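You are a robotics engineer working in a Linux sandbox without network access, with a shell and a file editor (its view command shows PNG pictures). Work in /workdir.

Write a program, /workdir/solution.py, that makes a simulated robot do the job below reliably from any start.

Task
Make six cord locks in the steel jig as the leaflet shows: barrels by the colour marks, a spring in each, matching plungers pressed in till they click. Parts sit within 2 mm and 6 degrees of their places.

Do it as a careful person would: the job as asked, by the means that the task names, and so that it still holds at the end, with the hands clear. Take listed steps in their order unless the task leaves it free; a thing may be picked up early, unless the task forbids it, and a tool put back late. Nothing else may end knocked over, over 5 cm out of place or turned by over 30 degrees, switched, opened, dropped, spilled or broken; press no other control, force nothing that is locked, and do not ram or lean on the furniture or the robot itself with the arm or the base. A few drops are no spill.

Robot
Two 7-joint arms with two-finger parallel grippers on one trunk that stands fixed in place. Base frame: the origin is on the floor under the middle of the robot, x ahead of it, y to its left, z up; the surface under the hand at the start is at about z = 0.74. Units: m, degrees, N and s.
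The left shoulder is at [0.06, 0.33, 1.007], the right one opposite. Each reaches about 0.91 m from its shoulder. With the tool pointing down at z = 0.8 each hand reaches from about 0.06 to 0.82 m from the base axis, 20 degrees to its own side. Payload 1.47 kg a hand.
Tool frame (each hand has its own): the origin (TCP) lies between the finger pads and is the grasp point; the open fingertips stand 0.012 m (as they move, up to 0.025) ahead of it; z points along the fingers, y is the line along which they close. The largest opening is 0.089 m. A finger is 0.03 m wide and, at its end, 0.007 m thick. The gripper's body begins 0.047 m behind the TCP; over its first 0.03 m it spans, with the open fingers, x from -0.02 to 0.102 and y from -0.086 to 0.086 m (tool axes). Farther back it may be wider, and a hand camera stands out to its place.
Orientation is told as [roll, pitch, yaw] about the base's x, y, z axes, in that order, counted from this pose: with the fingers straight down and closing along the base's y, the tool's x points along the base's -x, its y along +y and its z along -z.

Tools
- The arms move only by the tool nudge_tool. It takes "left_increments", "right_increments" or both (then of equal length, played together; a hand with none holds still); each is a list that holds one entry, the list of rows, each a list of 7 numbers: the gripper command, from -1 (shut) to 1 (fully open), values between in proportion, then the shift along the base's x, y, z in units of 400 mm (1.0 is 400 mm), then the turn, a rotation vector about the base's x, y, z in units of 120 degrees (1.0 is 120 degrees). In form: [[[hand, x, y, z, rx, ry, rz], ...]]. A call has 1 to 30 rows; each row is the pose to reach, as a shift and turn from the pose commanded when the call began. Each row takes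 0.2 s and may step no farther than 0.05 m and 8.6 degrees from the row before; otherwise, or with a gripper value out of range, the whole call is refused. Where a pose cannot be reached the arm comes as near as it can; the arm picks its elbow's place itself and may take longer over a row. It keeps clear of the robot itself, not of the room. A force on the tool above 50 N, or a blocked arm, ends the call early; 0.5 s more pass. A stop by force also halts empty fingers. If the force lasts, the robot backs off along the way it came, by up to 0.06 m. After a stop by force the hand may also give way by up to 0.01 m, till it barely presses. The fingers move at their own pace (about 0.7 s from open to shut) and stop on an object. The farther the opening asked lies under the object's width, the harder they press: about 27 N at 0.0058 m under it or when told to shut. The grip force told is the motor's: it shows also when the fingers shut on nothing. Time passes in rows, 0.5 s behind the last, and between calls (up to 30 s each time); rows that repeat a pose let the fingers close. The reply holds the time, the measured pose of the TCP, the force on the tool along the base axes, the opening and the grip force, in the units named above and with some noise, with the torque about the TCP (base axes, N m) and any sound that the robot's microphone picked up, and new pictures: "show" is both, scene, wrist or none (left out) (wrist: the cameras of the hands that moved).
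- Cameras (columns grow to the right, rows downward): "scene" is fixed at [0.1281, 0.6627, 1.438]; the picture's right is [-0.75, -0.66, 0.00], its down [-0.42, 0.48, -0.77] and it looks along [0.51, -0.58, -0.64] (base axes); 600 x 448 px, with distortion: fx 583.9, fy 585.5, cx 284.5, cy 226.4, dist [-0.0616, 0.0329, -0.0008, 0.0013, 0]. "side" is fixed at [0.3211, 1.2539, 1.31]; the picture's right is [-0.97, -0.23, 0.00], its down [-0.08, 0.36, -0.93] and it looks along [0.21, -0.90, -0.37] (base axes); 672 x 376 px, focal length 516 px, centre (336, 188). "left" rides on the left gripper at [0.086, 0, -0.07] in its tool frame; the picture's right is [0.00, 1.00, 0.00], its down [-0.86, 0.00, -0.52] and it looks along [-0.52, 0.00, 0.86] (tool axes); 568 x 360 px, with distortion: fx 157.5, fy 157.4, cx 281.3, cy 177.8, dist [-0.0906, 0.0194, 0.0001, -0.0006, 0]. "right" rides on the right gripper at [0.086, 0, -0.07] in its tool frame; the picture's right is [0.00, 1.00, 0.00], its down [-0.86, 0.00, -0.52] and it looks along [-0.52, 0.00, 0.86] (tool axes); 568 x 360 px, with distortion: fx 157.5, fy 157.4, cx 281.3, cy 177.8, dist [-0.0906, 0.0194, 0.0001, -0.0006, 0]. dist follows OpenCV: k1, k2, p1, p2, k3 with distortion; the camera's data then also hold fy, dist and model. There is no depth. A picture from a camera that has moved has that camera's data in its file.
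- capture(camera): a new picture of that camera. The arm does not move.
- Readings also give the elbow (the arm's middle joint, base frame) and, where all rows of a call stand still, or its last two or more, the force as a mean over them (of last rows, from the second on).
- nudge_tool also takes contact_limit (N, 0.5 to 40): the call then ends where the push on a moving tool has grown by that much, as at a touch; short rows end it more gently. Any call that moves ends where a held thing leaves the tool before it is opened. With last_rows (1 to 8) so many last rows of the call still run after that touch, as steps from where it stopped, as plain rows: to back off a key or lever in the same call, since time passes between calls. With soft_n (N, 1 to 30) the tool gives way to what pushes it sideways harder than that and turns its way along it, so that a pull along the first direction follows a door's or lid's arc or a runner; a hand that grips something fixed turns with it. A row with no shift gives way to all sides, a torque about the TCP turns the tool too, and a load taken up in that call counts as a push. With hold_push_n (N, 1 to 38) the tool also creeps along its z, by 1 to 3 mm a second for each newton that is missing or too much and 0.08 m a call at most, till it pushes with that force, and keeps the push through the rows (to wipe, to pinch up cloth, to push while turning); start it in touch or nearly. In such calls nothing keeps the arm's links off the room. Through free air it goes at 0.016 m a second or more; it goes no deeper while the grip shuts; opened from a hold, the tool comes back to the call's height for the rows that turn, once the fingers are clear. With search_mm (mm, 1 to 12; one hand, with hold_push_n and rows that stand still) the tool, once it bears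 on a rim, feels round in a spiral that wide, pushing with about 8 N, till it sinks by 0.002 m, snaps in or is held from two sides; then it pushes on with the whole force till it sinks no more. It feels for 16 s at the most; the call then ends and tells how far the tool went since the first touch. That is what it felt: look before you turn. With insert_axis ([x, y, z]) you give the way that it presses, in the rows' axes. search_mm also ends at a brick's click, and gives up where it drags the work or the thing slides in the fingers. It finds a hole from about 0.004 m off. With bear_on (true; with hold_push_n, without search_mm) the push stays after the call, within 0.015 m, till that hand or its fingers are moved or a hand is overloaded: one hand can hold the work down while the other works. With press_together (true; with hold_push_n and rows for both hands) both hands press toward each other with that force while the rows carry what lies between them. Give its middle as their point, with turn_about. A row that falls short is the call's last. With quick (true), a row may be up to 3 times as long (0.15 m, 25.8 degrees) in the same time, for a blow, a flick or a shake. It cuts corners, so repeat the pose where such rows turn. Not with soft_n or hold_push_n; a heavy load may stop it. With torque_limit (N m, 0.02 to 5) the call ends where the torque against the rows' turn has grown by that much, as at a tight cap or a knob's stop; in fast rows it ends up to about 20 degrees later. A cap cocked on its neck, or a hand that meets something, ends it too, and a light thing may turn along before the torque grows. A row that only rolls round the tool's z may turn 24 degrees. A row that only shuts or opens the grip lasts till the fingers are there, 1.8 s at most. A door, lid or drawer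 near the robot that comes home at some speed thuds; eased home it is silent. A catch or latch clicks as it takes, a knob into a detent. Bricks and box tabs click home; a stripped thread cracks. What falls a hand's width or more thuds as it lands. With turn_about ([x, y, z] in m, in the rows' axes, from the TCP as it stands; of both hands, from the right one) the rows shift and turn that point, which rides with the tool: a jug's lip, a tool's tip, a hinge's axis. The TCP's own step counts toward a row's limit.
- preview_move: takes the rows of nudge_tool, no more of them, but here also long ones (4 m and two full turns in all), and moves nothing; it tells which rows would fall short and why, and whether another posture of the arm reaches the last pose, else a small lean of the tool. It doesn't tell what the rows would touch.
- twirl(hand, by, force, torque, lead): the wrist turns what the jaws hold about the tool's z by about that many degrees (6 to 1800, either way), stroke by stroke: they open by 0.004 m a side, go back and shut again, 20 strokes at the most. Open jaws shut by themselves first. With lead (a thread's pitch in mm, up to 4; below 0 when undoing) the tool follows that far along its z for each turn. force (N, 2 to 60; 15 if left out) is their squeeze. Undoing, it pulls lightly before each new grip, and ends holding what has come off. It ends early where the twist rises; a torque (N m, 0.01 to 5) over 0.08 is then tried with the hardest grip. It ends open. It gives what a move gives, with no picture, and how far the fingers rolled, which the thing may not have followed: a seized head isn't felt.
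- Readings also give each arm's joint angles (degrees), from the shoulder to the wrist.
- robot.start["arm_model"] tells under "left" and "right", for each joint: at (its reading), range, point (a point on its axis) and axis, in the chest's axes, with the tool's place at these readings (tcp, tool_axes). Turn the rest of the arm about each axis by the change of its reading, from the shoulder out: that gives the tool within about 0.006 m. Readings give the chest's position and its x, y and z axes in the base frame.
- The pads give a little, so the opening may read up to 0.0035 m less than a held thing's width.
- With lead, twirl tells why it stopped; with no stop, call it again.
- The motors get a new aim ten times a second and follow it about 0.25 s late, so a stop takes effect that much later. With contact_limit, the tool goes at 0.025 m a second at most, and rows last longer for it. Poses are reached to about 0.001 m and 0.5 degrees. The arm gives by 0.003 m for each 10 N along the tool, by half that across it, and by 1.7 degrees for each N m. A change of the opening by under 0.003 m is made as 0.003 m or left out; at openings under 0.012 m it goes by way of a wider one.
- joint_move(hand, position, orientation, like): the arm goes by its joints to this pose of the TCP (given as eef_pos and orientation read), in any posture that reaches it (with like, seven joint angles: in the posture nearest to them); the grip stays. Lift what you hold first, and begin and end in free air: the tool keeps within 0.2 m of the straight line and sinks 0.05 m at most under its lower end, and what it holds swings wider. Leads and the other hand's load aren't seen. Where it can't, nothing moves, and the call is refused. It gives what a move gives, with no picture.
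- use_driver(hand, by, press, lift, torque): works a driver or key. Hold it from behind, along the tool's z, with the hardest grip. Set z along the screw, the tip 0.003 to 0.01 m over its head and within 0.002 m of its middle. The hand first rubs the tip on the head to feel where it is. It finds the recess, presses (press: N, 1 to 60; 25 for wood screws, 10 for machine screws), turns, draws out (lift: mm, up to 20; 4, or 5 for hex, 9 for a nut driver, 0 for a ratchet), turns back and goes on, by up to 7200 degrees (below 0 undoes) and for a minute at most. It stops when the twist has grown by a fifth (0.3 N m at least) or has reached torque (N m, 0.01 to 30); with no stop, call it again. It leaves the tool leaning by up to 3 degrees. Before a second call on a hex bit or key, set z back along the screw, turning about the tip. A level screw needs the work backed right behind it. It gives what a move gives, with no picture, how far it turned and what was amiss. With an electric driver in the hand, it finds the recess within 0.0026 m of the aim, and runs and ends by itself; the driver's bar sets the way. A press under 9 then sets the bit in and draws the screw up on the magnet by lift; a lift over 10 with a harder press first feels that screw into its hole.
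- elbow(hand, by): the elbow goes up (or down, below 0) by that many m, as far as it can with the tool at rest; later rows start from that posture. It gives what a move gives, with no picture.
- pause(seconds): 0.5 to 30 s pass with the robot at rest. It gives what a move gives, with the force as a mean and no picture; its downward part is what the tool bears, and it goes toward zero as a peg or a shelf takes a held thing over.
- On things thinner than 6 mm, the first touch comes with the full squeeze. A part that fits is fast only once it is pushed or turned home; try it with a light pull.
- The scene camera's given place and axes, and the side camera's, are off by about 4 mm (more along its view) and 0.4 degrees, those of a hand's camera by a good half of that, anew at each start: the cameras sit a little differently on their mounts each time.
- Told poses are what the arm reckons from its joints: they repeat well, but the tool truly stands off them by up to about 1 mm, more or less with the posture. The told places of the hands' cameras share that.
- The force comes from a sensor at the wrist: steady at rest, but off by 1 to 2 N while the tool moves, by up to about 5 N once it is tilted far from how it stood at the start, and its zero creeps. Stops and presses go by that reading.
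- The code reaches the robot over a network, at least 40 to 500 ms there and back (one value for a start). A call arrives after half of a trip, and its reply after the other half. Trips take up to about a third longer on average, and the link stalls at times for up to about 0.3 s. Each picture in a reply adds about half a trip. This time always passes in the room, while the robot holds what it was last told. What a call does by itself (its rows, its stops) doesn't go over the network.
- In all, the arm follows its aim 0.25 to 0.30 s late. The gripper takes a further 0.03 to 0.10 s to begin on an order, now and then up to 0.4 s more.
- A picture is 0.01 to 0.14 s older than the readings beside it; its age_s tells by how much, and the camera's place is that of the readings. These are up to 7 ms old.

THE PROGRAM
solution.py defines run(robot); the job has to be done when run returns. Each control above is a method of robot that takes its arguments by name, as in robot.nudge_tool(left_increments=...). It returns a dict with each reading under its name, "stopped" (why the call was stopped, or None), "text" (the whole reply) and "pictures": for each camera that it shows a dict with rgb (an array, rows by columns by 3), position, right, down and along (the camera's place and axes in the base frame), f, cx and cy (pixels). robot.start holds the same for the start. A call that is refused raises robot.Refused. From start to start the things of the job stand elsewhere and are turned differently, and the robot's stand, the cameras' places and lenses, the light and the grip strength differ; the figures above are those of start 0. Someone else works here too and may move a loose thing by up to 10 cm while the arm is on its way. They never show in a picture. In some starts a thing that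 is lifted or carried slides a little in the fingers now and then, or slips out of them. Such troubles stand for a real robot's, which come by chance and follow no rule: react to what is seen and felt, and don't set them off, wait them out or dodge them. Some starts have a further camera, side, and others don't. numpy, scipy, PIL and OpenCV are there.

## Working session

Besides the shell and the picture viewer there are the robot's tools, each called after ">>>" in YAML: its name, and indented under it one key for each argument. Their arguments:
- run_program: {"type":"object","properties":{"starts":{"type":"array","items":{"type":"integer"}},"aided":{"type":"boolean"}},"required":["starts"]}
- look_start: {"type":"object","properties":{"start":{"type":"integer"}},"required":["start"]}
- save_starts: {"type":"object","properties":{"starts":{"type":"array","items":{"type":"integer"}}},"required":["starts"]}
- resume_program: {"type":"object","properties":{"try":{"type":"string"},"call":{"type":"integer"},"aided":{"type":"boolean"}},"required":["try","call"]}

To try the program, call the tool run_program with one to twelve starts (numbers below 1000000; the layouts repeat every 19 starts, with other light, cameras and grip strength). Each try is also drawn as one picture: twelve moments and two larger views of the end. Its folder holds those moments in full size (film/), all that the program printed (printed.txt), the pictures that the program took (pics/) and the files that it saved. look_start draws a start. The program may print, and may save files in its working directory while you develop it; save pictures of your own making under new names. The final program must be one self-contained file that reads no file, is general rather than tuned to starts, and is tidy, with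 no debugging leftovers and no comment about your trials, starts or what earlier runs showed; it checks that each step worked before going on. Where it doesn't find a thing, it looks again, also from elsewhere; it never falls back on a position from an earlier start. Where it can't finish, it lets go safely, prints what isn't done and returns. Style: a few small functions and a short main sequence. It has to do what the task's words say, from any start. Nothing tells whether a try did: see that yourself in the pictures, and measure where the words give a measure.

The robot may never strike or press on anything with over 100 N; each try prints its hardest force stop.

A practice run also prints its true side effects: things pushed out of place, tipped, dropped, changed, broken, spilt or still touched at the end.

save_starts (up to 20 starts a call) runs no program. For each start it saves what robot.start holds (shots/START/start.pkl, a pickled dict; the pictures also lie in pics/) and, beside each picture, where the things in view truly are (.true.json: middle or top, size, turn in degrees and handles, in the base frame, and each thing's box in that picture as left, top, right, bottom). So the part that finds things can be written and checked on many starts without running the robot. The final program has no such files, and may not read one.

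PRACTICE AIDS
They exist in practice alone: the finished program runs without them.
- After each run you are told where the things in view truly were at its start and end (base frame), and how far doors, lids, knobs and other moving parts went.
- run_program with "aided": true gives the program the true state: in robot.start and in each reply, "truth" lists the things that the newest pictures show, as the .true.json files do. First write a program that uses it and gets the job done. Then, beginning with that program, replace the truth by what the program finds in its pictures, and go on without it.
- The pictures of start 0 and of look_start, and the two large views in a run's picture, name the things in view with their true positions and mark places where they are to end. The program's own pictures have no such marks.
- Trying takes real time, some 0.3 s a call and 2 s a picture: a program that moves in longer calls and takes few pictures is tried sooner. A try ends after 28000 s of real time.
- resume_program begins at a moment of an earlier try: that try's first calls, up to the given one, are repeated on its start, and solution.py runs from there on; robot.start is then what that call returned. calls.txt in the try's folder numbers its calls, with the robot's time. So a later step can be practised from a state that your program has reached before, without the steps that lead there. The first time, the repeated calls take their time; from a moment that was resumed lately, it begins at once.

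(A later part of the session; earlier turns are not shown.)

```bash
cd /workdir && sed -n 1010,1496p solution.py
```

```text
    def lock(self, pocket):
        return [self.fitted(kind, pocket) for kind in STAGES[:self.progress[pocket]]]

    def locks(self):
        return [solid for pocket in range(len(POCKETS)) for part in self.lock(pocket) for solid in part.solids]

    def fixtures(self):
        return [apply(self.jig.pose, JIG)] + self.board + self.locks() if self.jig else []

    def solids(self, without=None):
        return self.fixtures() + [solid for part in self.parts if part is not without for solid in part.solids]

    def relief(self, without=None):
        return Relief(self.heights, self.solids(without))

    def planner(self, without=None):
        return Planner(self.arms, self.relief(without), self.failures)

    def floors_at(self, point):
        """The levels on which a part can rest at this point."""
        if any(lookup(~grown(~footprint(board), 3), point) for board in self.board):
            return SLOT_FLOOR, BOARD_TOP
        return (JIG_TOP, POCKET_FLOOR) if lookup(footprint(apply(self.jig.pose, JIG)), point) else (TABLE,)

    def suited(self, views, colour):
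        """The views in which to look for this colour: steel passes for wire, so the jig is left out for that."""
        return [view.without([apply(self.jig.pose, JIG)]) if colour == WIRE else view for view in views]

    def spots(self):
        """A few clear places that both arms reach."""
        room = cv2.distanceTransform(np.uint8(abs(self.relief().tight - TABLE) < MM), cv2.DIST_L2, 3) * CELL
        places = box(range(360, 561, 20), range(-160, 261, 20), [0])
        chosen = []
        for place in sorted(places, key=lambda p: 0.2 * apart(p, MIDDLE) - min(lookup(room, p), 0.09)):
            if lookup(room, place) > 0.03 and all(apart(place, other) > 0.07 for other in chosen):
                chosen.append(place)
        return chosen[:3]

    def travel(self, arm, aim):
        """Bring a hand over an aim and down to it, with the other hand out of the way."""
        for other in self.arms:
            if other is not arm and apart(other.aim, other.home) > 0.01:
                self.park(other)
        relief = self.relief()
        route = [raised(end, max(CRUISE - end[2], 0)) for end in (arm.aim, aim)]
        if any(relief.crowding(step, arm.opening) for step in np.linspace(*route, 12)[1:-1]):
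            route[1:1] = [np.array([min(end[0], 0.58), *end[1:]]) for end in route]
        arm.go(*route, aim)

    def park(self, arm):
        """Bring a hand home, or as near to it as its posture lets it, and straighten the arm."""
        try:
            self.travel(arm, arm.home)
        except (Trouble, arm.robot.Refused):
            if arm.reply["stopped"] or arm.aim[2] < CRUISE:
                raise
        arm.straighten()

    def photograph(self, arm):
        """Six pictures over this arm's half of the table; after trouble from somewhat other places."""
        if arm.contorted:
            self.park(arm)
        views, arm.opening = [], OPEN
        aside = np.random.uniform(-0.05, 0.05) * (self.troubles > 0)
        rows, (near, far) = [(0.33, 0), (0.48, 10), (0.64, 30)], (0.21, 0.47) if arm.sign > 0 else (-0.03, -0.27)
        for y, (x, tilt) in [*product([far], rows), *product([near], rows[::-1])]:
            self.travel(arm, np.array([x, y + aside, 0.87, 0, tilt]))
            views.append(arm.look())
        arm.mount = arm.mount @ mount_error(views)
        return [View(*view.shot, arm.mount) for view in views]

    def survey(self):
        """Find the jig, the board, the loose parts and all that is in the way; while a part is missing, faint ones too."""
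        views = self.photograph(self.arms[0]) + self.photograph(self.arms[1])
        jig = find_jig(views)
        if jig is None:
            raise Trouble("the jig isn't to be seen")
        self.jig = replace(self.jig or jig, pose=jig.pose)
        self.board, self.parts = find_board(views), [part for part in self.parts if part.jammed]
        hidden = self.locks() + [apply(jig.pose, mark) for mark in MARKS] + [part.solids[0] for part in self.parts]
        barred, slack = ~grown(~bulk(clutter(views, self.fixtures()), 7), 10), 0.18 * (self.searches > 0)
        self.parts += find_parts(views, COLOURS, self.floors_at, hidden, barred, slack)
        barred = grown(bulk(clutter(views, self.solids()), 5), 4) | footprint(apply(jig.pose, JIG))
        self.parts += find_parts(self.suited(views, WIRE), [WIRE], self.floors_at, hidden, barred, slack)
        self.heights, self.surveyed = clutter(views, self.solids()), True

    def waiting(self, kind):
        """The pockets that need this kind of part next."""
        return [pocket for pocket, count in enumerate(self.progress) if count == STAGES.index(kind)]

    def homes(self, part):
        """The pockets that wait for this part, and on which nothing else lies."""
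        others = [other for other in self.parts if other is not part and other.kind is not SPRING]
        return [pocket for pocket in self.waiting(part.kind) if part.colour == self.colour_for(part.kind, pocket)
                and all(apart(other.place, self.jig.pocket(pocket)) > 0.024 for other in others)]

    def finished(self):
        return (min(self.progress) == len(STAGES) and len(self.checked) == len(POCKETS)
                and not self.unpressed() and not self.leans)

    def unpressed(self):
        return [pocket for pocket, count in enumerate(self.progress)
                if count == len(STAGES) and not self.locked[pocket] and self.presses[pocket] < 2]


# ---------------------------------------------------------------- the steps

def lookout(arm, aim, point, relief):
    """An aim like this one from which the camera looks down on the point past the fingers; or else one over it.

    A held part is best kept over the bare table meanwhile.
    """
    height = CRUISE - (0 if arm.load else 0.014)
    for tilt in (min(aim[4], 10), 20, 30):
        ways = []
        for swing in range(-120, 121, 20):
            trial = aim_for(CAMERA, point, aim[3] + swing, tilt)
            trial = arm.unwound(raised(trial, height - trial[2]))
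            overhead = arm.load is not None and lookup(relief.roomy, trial) > TABLE + MM
            if arm.strain(trial) < np.inf and relief.crowding(trial, arm.opening) < np.inf:
                ways.append(Way(abs(swing) + 70 * overhead + 100 * apart(trial, arm.aim), arm, trial, 0))
        if ways:
            return cheapest(ways).aim
    return raised(aim, height - aim[2])


def shortlist(bench, kind):
    """The parts that a pocket waits for, best first; then those that are in their way or may be mistaken."""
    def rank(part):
        failures = sum(apart(way.aim, part.place) < 0.02 for way in bench.failures)
        return failures, part.doubtful, not part.upright, apart(part.place, bench.jig.pose[:, 3])

    wanted = sorted((part for part in bench.parts if part.kind is kind and bench.homes(part)), key=rank)
    near = [part.place for part in wanted] + [bench.jig.pocket(pocket) for pocket in bench.waiting(kind)]
    return wanted + [part for part in sorted(bench.parts, key=rank) if part not in wanted and (
        part.on_jig or any(apart(part.place, place) < 0.04 for place in near)
        or (part.kind is not SPRING and part.looks and part.quality < 0.8))]


def choose(bench, kind):
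    """The next part to take, the way to take it, and its pocket; None for a pocket means a clear spot."""
    parts, spots = shortlist(bench, kind), bench.spots()
    for part in parts:
        planner, ready = bench.planner(part), part.kind is kind and part.upright and not part.puzzling
        for pocket in bench.homes(part) if ready else ():
            way = planner.grip(part, partial(planner.into, bench.jig, pocket))
            if way and (way.cost < 8 or apart(part.place, MIDDLE) < 0.17):
                return part, way, pocket
        way = planner.grip(part, partial(planner.onto, spots))
        if way:
            return part, way, None
    for part in parts:
        planner = bench.planner(part)
        way = planner.grip(part, partial(planner.onto, spots), askew=True)
        if way:
            return part, way, None
    return None


def examine(bench, part, way):
    """Look at a part from straight above and at a slant, ending over its grip.

    Returns the part as it is seen from there, or None if it was doubtful and turns out to be nothing.
    """
    arm, bench.attempt = way.arm, way
    if arm.contorted:
        bench.park(arm)
    arm.opening = way.width + PLAY
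    behind = way.aim + (*turn("z", way.aim[3])[:2, 0] * -0.09, CRUISE - way.aim[2], 0, 0)
    steep = way.aim[4] > 30 and part.kind is not SPRING and arm.strain(behind) < np.inf
    bench.travel(arm, behind if steep else lookout(arm, way.aim, part.place, bench.relief()))
    views = [arm.look()]
    bench.travel(arm, raised(way.aim, CRUISE - 0.014 - way.aim[2]))
    if arm.push(way.aim[2] + 0.03, 12, 0.01) > 3 * MM:
        raise Trouble(f"something is in the way over the {part.kind.name}")
    views = bench.suited(views + [arm.look()], part.colour)
    for chosen in (views, views[1:], views[:1]):
        seen = identify(chosen, part.colour, part.place, bench.floors_at(part.place), part)
        if convincing(seen):
            seen.looks, seen.jammed, bench.parts[bench.parts.index(part)] = part.looks + 1, part.jammed, seen
            return seen
        if seen and seen.quality < 0.1:
            break
    bench.parts.remove(part)
    if not part.doubtful:
        raise Trouble(f"the {part.kind.name} isn't where it seemed to be")
    bench.failures.append(way)
    return None


def reconsider(bench, kind):
    """Look closely at a part that has the colour of a missing one but was taken for another kind, if there is one."""
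    colours = [bench.colour_for(kind, pocket) for pocket in bench.waiting(kind)]
    for part in sorted(bench.parts, key=lambda part: part.quality):
        if part.colour in colours and not part.looks:
            planner = bench.planner(part)
            way = planner.grip(part, partial(planner.onto, bench.spots()))
            if way:
                part.kind = kind
                examine(bench, part, way)
                return True
    return False


def take(bench, part, way):
    """Lift a part; False if from close by it turns out to need another grip. A puzzling one is taken as planned."""
    arm, (heading, tilt), seen = way.arm, way.aim[3:], examine(bench, part, way)
    if seen is None:
        return False
    turned = 0 if way.askew else min((wrapped(other - heading) for other in headings(seen)), key=abs)
    now, before = faced(seen, heading).top, faced(part, heading).top
    if seen.kind is not part.kind or now @ before < 0.9 or abs(now[2] - before[2]) > 0.1 or abs(turned) > 20:
        if not part.puzzling:
            return False
        seen.kind, seen.pose, turned = part.kind, part.pose, 0
    aim, width = pinch(seen, heading + turned, tilt, way.edgewise)
    arm.go(np.array([*aim[:2], arm.aim[2], *aim[3:]]))
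    if arm.lower(aim[2], 0.005) > 3 * MM:
        raise Trouble(f"the fingers met something on the way down to the {part.kind.name}")
    arm.grip(0)
    shut, rough = arm.width, way.askew or part.puzzling or part.on_jig
    if not (5 * MM if rough else width - 4.5 * MM) < shut < width + (8 if rough else 1.5) * MM:
        arm.grip(width + PLAY)
        raise Trouble(f"the fingers shut to {shut / MM:.1f} mm on the {part.kind.name}")
    arm.load, arm.tilt = in_hand(seen, aim), tilt
    arm.load.pose[[0, 2], 3] = apply(np.linalg.inv(arm.tool), seen.place)[[0, 2]]
    bench.parts.remove(seen)
    arm.rise(0.03)
    return True


def check_grip(arm):
    if arm.width < 5 * MM:
        raise Trouble(f"the {arm.load.kind.name} has slipped out of the fingers")


def let_go(arm):
    arm.grip(arm.width + PLAY)
    arm.load = None
    arm.rise(0.03)


def clear_spot(bench, arm):
    """The aim at which the held part rests on a clear spot."""
    check_grip(arm)
    way = bench.attempt = bench.planner().onto(bench.spots(), arm, arm.load, arm.width, arm.tilt)
    if way is None:
        raise Trouble("there is no clear spot to set the part down")
    return way.aim


def pour(bench, arm, aim):
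    """Turn the held barrel's mouth down close over the table, so that its spring slides out."""
    bench.travel(arm, np.append(aim[:4], arm.tilt))
    arm.go(aim)
    arm.rise(0.015)
    bench.parts.append(Part(SPRING, WIRE, resting(SPRING, np.eye(3), arm.held.place, TABLE)))
    arm.load.jammed = bench.surveyed = False


def set_down(bench, arm):
    """Put the held part on a clear spot, upright if that can be done."""
    aim = clear_spot(bench, arm)
    if arm.load.jammed and tool_pose(aim)[2, :3] @ arm.load.top > 0.7:
        pour(bench, arm, raised(aim, 0.015))
        aim = clear_spot(bench, arm)
    bench.travel(arm, raised(aim, 0.03))
    check_grip(arm)
    arm.lower(aim[2] - 1 * MM, 0.003)
    part = replace(arm.held, surface=TABLE, looks=0)
    let_go(arm)
    bench.parts.append(part)


def inspect(bench, arm, aim, pocket):
    """Look down on a pocket: find the jig afresh, and note how far its lock has come and what is amiss with it."""
    bench.travel(arm, lookout(arm, aim, bench.jig.pocket(pocket), bench.relief()))
    view = arm.look()
    jig = bench.jig.seen_in([view])
    if jig is None:
        raise Trouble("the jig is no longer where it was")
    bench.jig, pose = jig, frame(jig.pose[:3, :3], jig.pocket(pocket))
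    count = contents(view, pose, jig.colours[pocket], bench.progress[pocket])
    bench.progress[pocket] = count and max(bench.progress[pocket], WITH_BARREL)
    lean = lean_of(view, pose, bench.lock(pocket)) if count else np.zeros(3)
    if np.linalg.norm(lean) > 2.5 * MM:
        bench.leans[pocket] = lean
        raise Trouble(f"the barrel leans in pocket {pocket + 1}")
    if count == JAMMED:
        bench.progress[pocket] = EMPTY
        bench.parts.append(replace(bench.fitted(BARREL, pocket), jammed=True))
        raise Trouble(f"the spring has jammed in pocket {pocket + 1}")
    bench.progress[pocket], bench.locked[pocket] = count, bench.locked[pocket] and count == WITH_PLUNGER
    return count


def line_up(bench, arm, aim, pocket):
    """From close over a barrel, the aim that has it in the middle between the jaws."""
    barrel, jaws = bench.fitted(BARREL, pocket), arm.tool[:3, 1]
    pose, agreed = refine([arm.look()], barrel.model, barrel.pose, (2, 2, 0.01, 0.01, 0.01, 1), (4, 3, 2.5))
    aim = aim + (*jaws * ((pose[:3, 3] - barrel.place) @ jaws) * (agreed > 15), 0, 0)
    arm.go(raised(aim, 0.02))
    return aim


def sink(arm, aim, long_way):
    """Lower the held part into its hole, feeling for that if it lands on the rim."""
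    kind = arm.load.kind
    beyond = 1 * MM if kind is SPRING else 3 * MM
    short = arm.lower(aim[2] - beyond, 0.002) - beyond
    check_grip(arm)
    for _ in range(2):
        short = arm.feel(aim[2]) if short > 2 * MM and kind is not PLUNGER else short
    if short > 3.5 * MM:
        raise Trouble(f"the {kind.name} stops {short / MM:.1f} mm short of its seat")
    astray = (aim - arm.aim)[:3] @ long_way
    if kind is SPRING and abs(astray) > 0.7 * MM:
        arm.shift(astray * long_way)


def insert(bench, arm, pocket):
    """Bring the held part to its place in the jig and let it go there."""
    check_grip(arm)
    kind, yaw = arm.load.kind, bearing(bench.jig.pose[:, 0])
    way = bench.attempt = bench.planner().into(bench.jig, pocket, arm, arm.load, arm.width, arm.tilt)
    if way is None:
        raise Trouble("the pocket can't be reached with this grip")
    if inspect(bench, arm, way.aim, pocket) != STAGES.index(kind):
        raise Trouble(f"pocket {pocket + 1} isn't ready for its {kind.name}")
    heading = way.aim[3] + wrapped(bearing(bench.jig.pose[:, 0]) - yaw)
    aim = aim_for(arm.load.place, np.append(bench.jig.pocket(pocket)[:2], kind.seat), heading, arm.tilt)
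    bench.travel(arm, raised(aim, 0.022))
    aim = aim if kind is BARREL else line_up(bench, arm, aim, pocket)
    check_grip(arm)
    arm.clicked = False
    sink(arm, aim, bench.jig.pose[:3, 0])
    bench.progress[pocket], bench.locked[pocket] = STAGES.index(kind) + 1, kind is PLUNGER and arm.clicked
    let_go(arm)
    if inspect(bench, arm, aim, pocket) <= STAGES.index(kind):
        raise Trouble(f"the {kind.name} isn't to be seen in pocket {pocket + 1}")
    bench.failures = [way for way in bench.failures if apart(way.aim, aim) > 0.03]
    bench.troubles = bench.detours = bench.searches = 0


def reseat(bench, pocket):
    """Pinch the top of a lock that leans, and draw it over the middle of its pocket."""
    lean, top = bench.leans.pop(pocket), bench.lock(pocket)[2 * (bench.progress[pocket] == len(STAGES))]
    way = bench.attempt = bench.planner().around(top, lean)
    if way is None:
        bench.progress[pocket] *= top.kind is PLUNGER
        raise Trouble(f"no hand can straighten the lock in pocket {pocket + 1}")
    arm = way.arm
    arm.opening = way.width + 1.5 * PLAY
    bench.travel(arm, way.aim + (*lean[:2], 0.03, 0, 0))
    arm.lower(way.aim[2] + 4 * MM, 0.003)
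    arm.grip(0)
    arm.shift((way.aim - arm.aim)[:3] * (1, 1, 0), 0.002, contact_limit=8)
    let_go(arm)
    inspect(bench, arm, way.aim, pocket)


def look_into(bench, pocket):
    """What an empty hand sees in a pocket; what is known of it, if no hand gets there."""
    way = bench.planner().upon(bench.jig, pocket)
    return inspect(bench, way.arm, way.aim, pocket) if way else bench.progress[pocket]


def review(bench, pocket):
    """Have a last look at a finished lock."""
    bench.checked.add(pocket)
    if look_into(bench, pocket) != WITH_PLUNGER:
        raise Trouble(f"the lock in pocket {pocket + 1} isn't whole")


def comb(bench):
    """Brush the jig off with the fingertips: a spring that lies on the steel can't be seen or taken there."""
    for *line, opening in STROKES:
        ways = bench.planner().along(bench.jig, *line, opening)
        if len(ways) > 1:
            arm, start, end = ways[0].arm, ways[0].aim, ways[-1].aim
            arm.opening = opening
            bench.travel(arm, raised(start, 0.03))
            if arm.lower(start[2], 0.005) < 2 * MM:
                arm.shift((end - start)[:3], 0.01, contact_limit=6)
            arm.rise(0.04)


def search(bench, kind):
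    """Look for a missing part among the others, then in the jig, and at last on it."""
    pockets = bench.waiting(kind)
    if reconsider(bench, kind) or any(look_into(bench, pocket) != STAGES.index(kind) for pocket in pockets):
        return
    bench.searches += 1
    if kind is SPRING and bench.searches > 2:
        comb(bench)
    raise Trouble(f"no {kind.name} is in sight that a hand can bring to the jig")


def press(bench, pocket):
    """Press a plunger in with the shut fingertips till it clicks."""
    bench.presses[pocket] += 1
    way = bench.attempt = bench.planner().upon(bench.jig, pocket)
    if way is None:
        raise Trouble(f"no hand can press the plunger in pocket {pocket + 1}")
    arm = way.arm
    arm.opening, arm.clicked = 0, False
    bench.travel(arm, raised(way.aim, 0.03))
    arm.grip(0)
    for force in (22, 30, 38):
        arm.go(raised(way.aim, 0.006))
        arm.push(way.aim[2] - force * 0.8 * MM - 0.004, force, 0.002)
        arm.rise(0.04)
        bench.locked[pocket] = arm.clicked
        if arm.clicked:
            return
    raise Trouble(f"the plunger in pocket {pocket + 1} doesn't click")


def advance(bench):
    """Do the next thing that the earliest unfinished stage needs."""
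    if not bench.surveyed:
        clear_hands(bench)
        bench.survey()
    if bench.leans:
        return reseat(bench, min(bench.leans))
    if bench.unpressed():
        return press(bench, bench.unpressed()[0])
    if min(bench.progress) == len(STAGES):
        return review(bench, min(set(range(len(POCKETS))) - bench.checked))
    kind, bench.detours = STAGES[min(bench.progress)], bench.detours + 1
    plan = choose(bench, kind) if bench.detours < 9 else None
    if plan is None:
        return search(bench, kind)
    part, way, pocket = plan
    if not take(bench, part, way):
        return None
    return set_down(bench, way.arm) if pocket is None else insert(bench, way.arm, pocket)


def clear_hands(bench):
    """Raise both hands and set down what they hold."""
    for arm in bench.arms:
        if arm.opening == 0 and not arm.load:
            arm.grip(arm.width + PLAY)
        arm.rise(max(CRUISE - arm.aim[2], 0))
        if arm.load and arm.contorted:
            bench.park(arm)
        if arm.load and arm.width > 5 * MM:
            set_down(bench, arm)
        arm.load = None


def withdraw(bench):
    clear_hands(bench)
    for arm in bench.arms:
        bench.travel(arm, arm.home)


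def tried(robot, bench, step):
    """Whether a step went well; if not, its way is shunned and the table is to be surveyed anew."""
    try:
        step(bench)
    except (Trouble, robot.Refused) as trouble:
        print("Trouble:", trouble)
        bench.failures += [bench.attempt] * (bench.attempt is not None)
        bench.attempt, bench.troubles, bench.detours, bench.surveyed = None, bench.troubles + 1, 0, False
        return False
    return True


def report(bench):
    for pocket, count in enumerate(bench.progress):
        if count < len(STAGES):
            print(f"Not done: pocket {pocket + 1} lacks its", ", ".join(kind.name for kind in STAGES[count:]))
        elif not bench.locked[pocket]:
            print(f"Not done: the plunger in pocket {pocket + 1} has not clicked")
    print(sum(bench.locked), "of", len(POCKETS), "cord locks are made.")


def run(robot):
    bench = Bench(robot)
    for _ in range(150):
        if bench.troubles > 12 or bench.finished():
            break
        tried(robot, bench, advance)
    any(tried(robot, bench, withdraw) for _ in range(4))
    report(bench)
```

```bash
cd /workdir && cp solution.py tmp/final_047.py && md5sum solution.py && python3 -m pyflakes solution.py 2>&1 | head; cat tmp/check.py; cat tmp/last6.py; ls
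```

```text
97967e84c67a6729f27d4376f412b3fe  solution.py
python3.13: No module named pyflakes
exec(open('/workdir/tmp/base.py').read())
import os
for d in sorted(glob.glob(f'/workdir/runs/{sys.argv[1]}*')):
    run=os.path.basename(d); jig=truejig(run); last={}
    if jig is None: continue
    for n in nums(run):
        m=pickle.load(open(f'{d}/v{n:04d}.pkl','rb'))
        for t in m['truth'] or []:
            k=[k for k in ('barrel','spring','plunger') if k in t['name']]
            for i in range(6):
                if k and apart(t['centre'],jig.pocket(i))<0.009 and t['centre'][2]<0.8: last[i,k[0]]=(t,n)
    bad=[]
    for i in range(6):
        for k,z in (('barrel',765),('spring',761),('plunger',785)):
            t,n=last.get((i,k),(None,0))
            if t is None: bad.append((i,k,'none')); continue
            off=apart(t['centre'],jig.pocket(i))/MM
            if abs(t['centre'][2]/MM-z)>1.1 or off>2.2 or min(t['tilt'],180-t['tilt'])>4 or (k!='spring' and (COLOURS[jig.colours[i]] not in t['name'] or t['tilt']>90 or abs(wrapped(t['yaw']-bearing(jig.pose[:,0]),180))>4.5)): bad.append((i,k,t['centre'],t['tilt'],round(off,1),n))
    print(run,'OK' if not bad else bad)
import sys,glob,re,cv2,numpy as np
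rows=[]
for r in sys.argv[1:]:
    r='runs/'+r
    p=sorted(glob.glob(r+'/pics/*_left.png')+glob.glob(r+'/pics/*_right.png'),key=lambda s:int(s.split('/')[-1].split('_')[0]))
    t=[cv2.resize(cv2.imread(q)[0:170,200:370],None,fx=1.4,fy=1.4,interpolation=cv2.INTER_CUBIC) for q in p[-6:]]
    cv2.putText(t[0],r.split('start')[1],(5,20),0,0.7,(255,255,255),2)
    rows.append(np.hstack(t))
cv2.imwrite('tmp/a.png',np.vstack(rows))
__pycache__
build.sh
geo.py
lg.sh
lib0.py
lib1.py
pics
runs
shots
solution.py
src
start0
tmp
v.py
```

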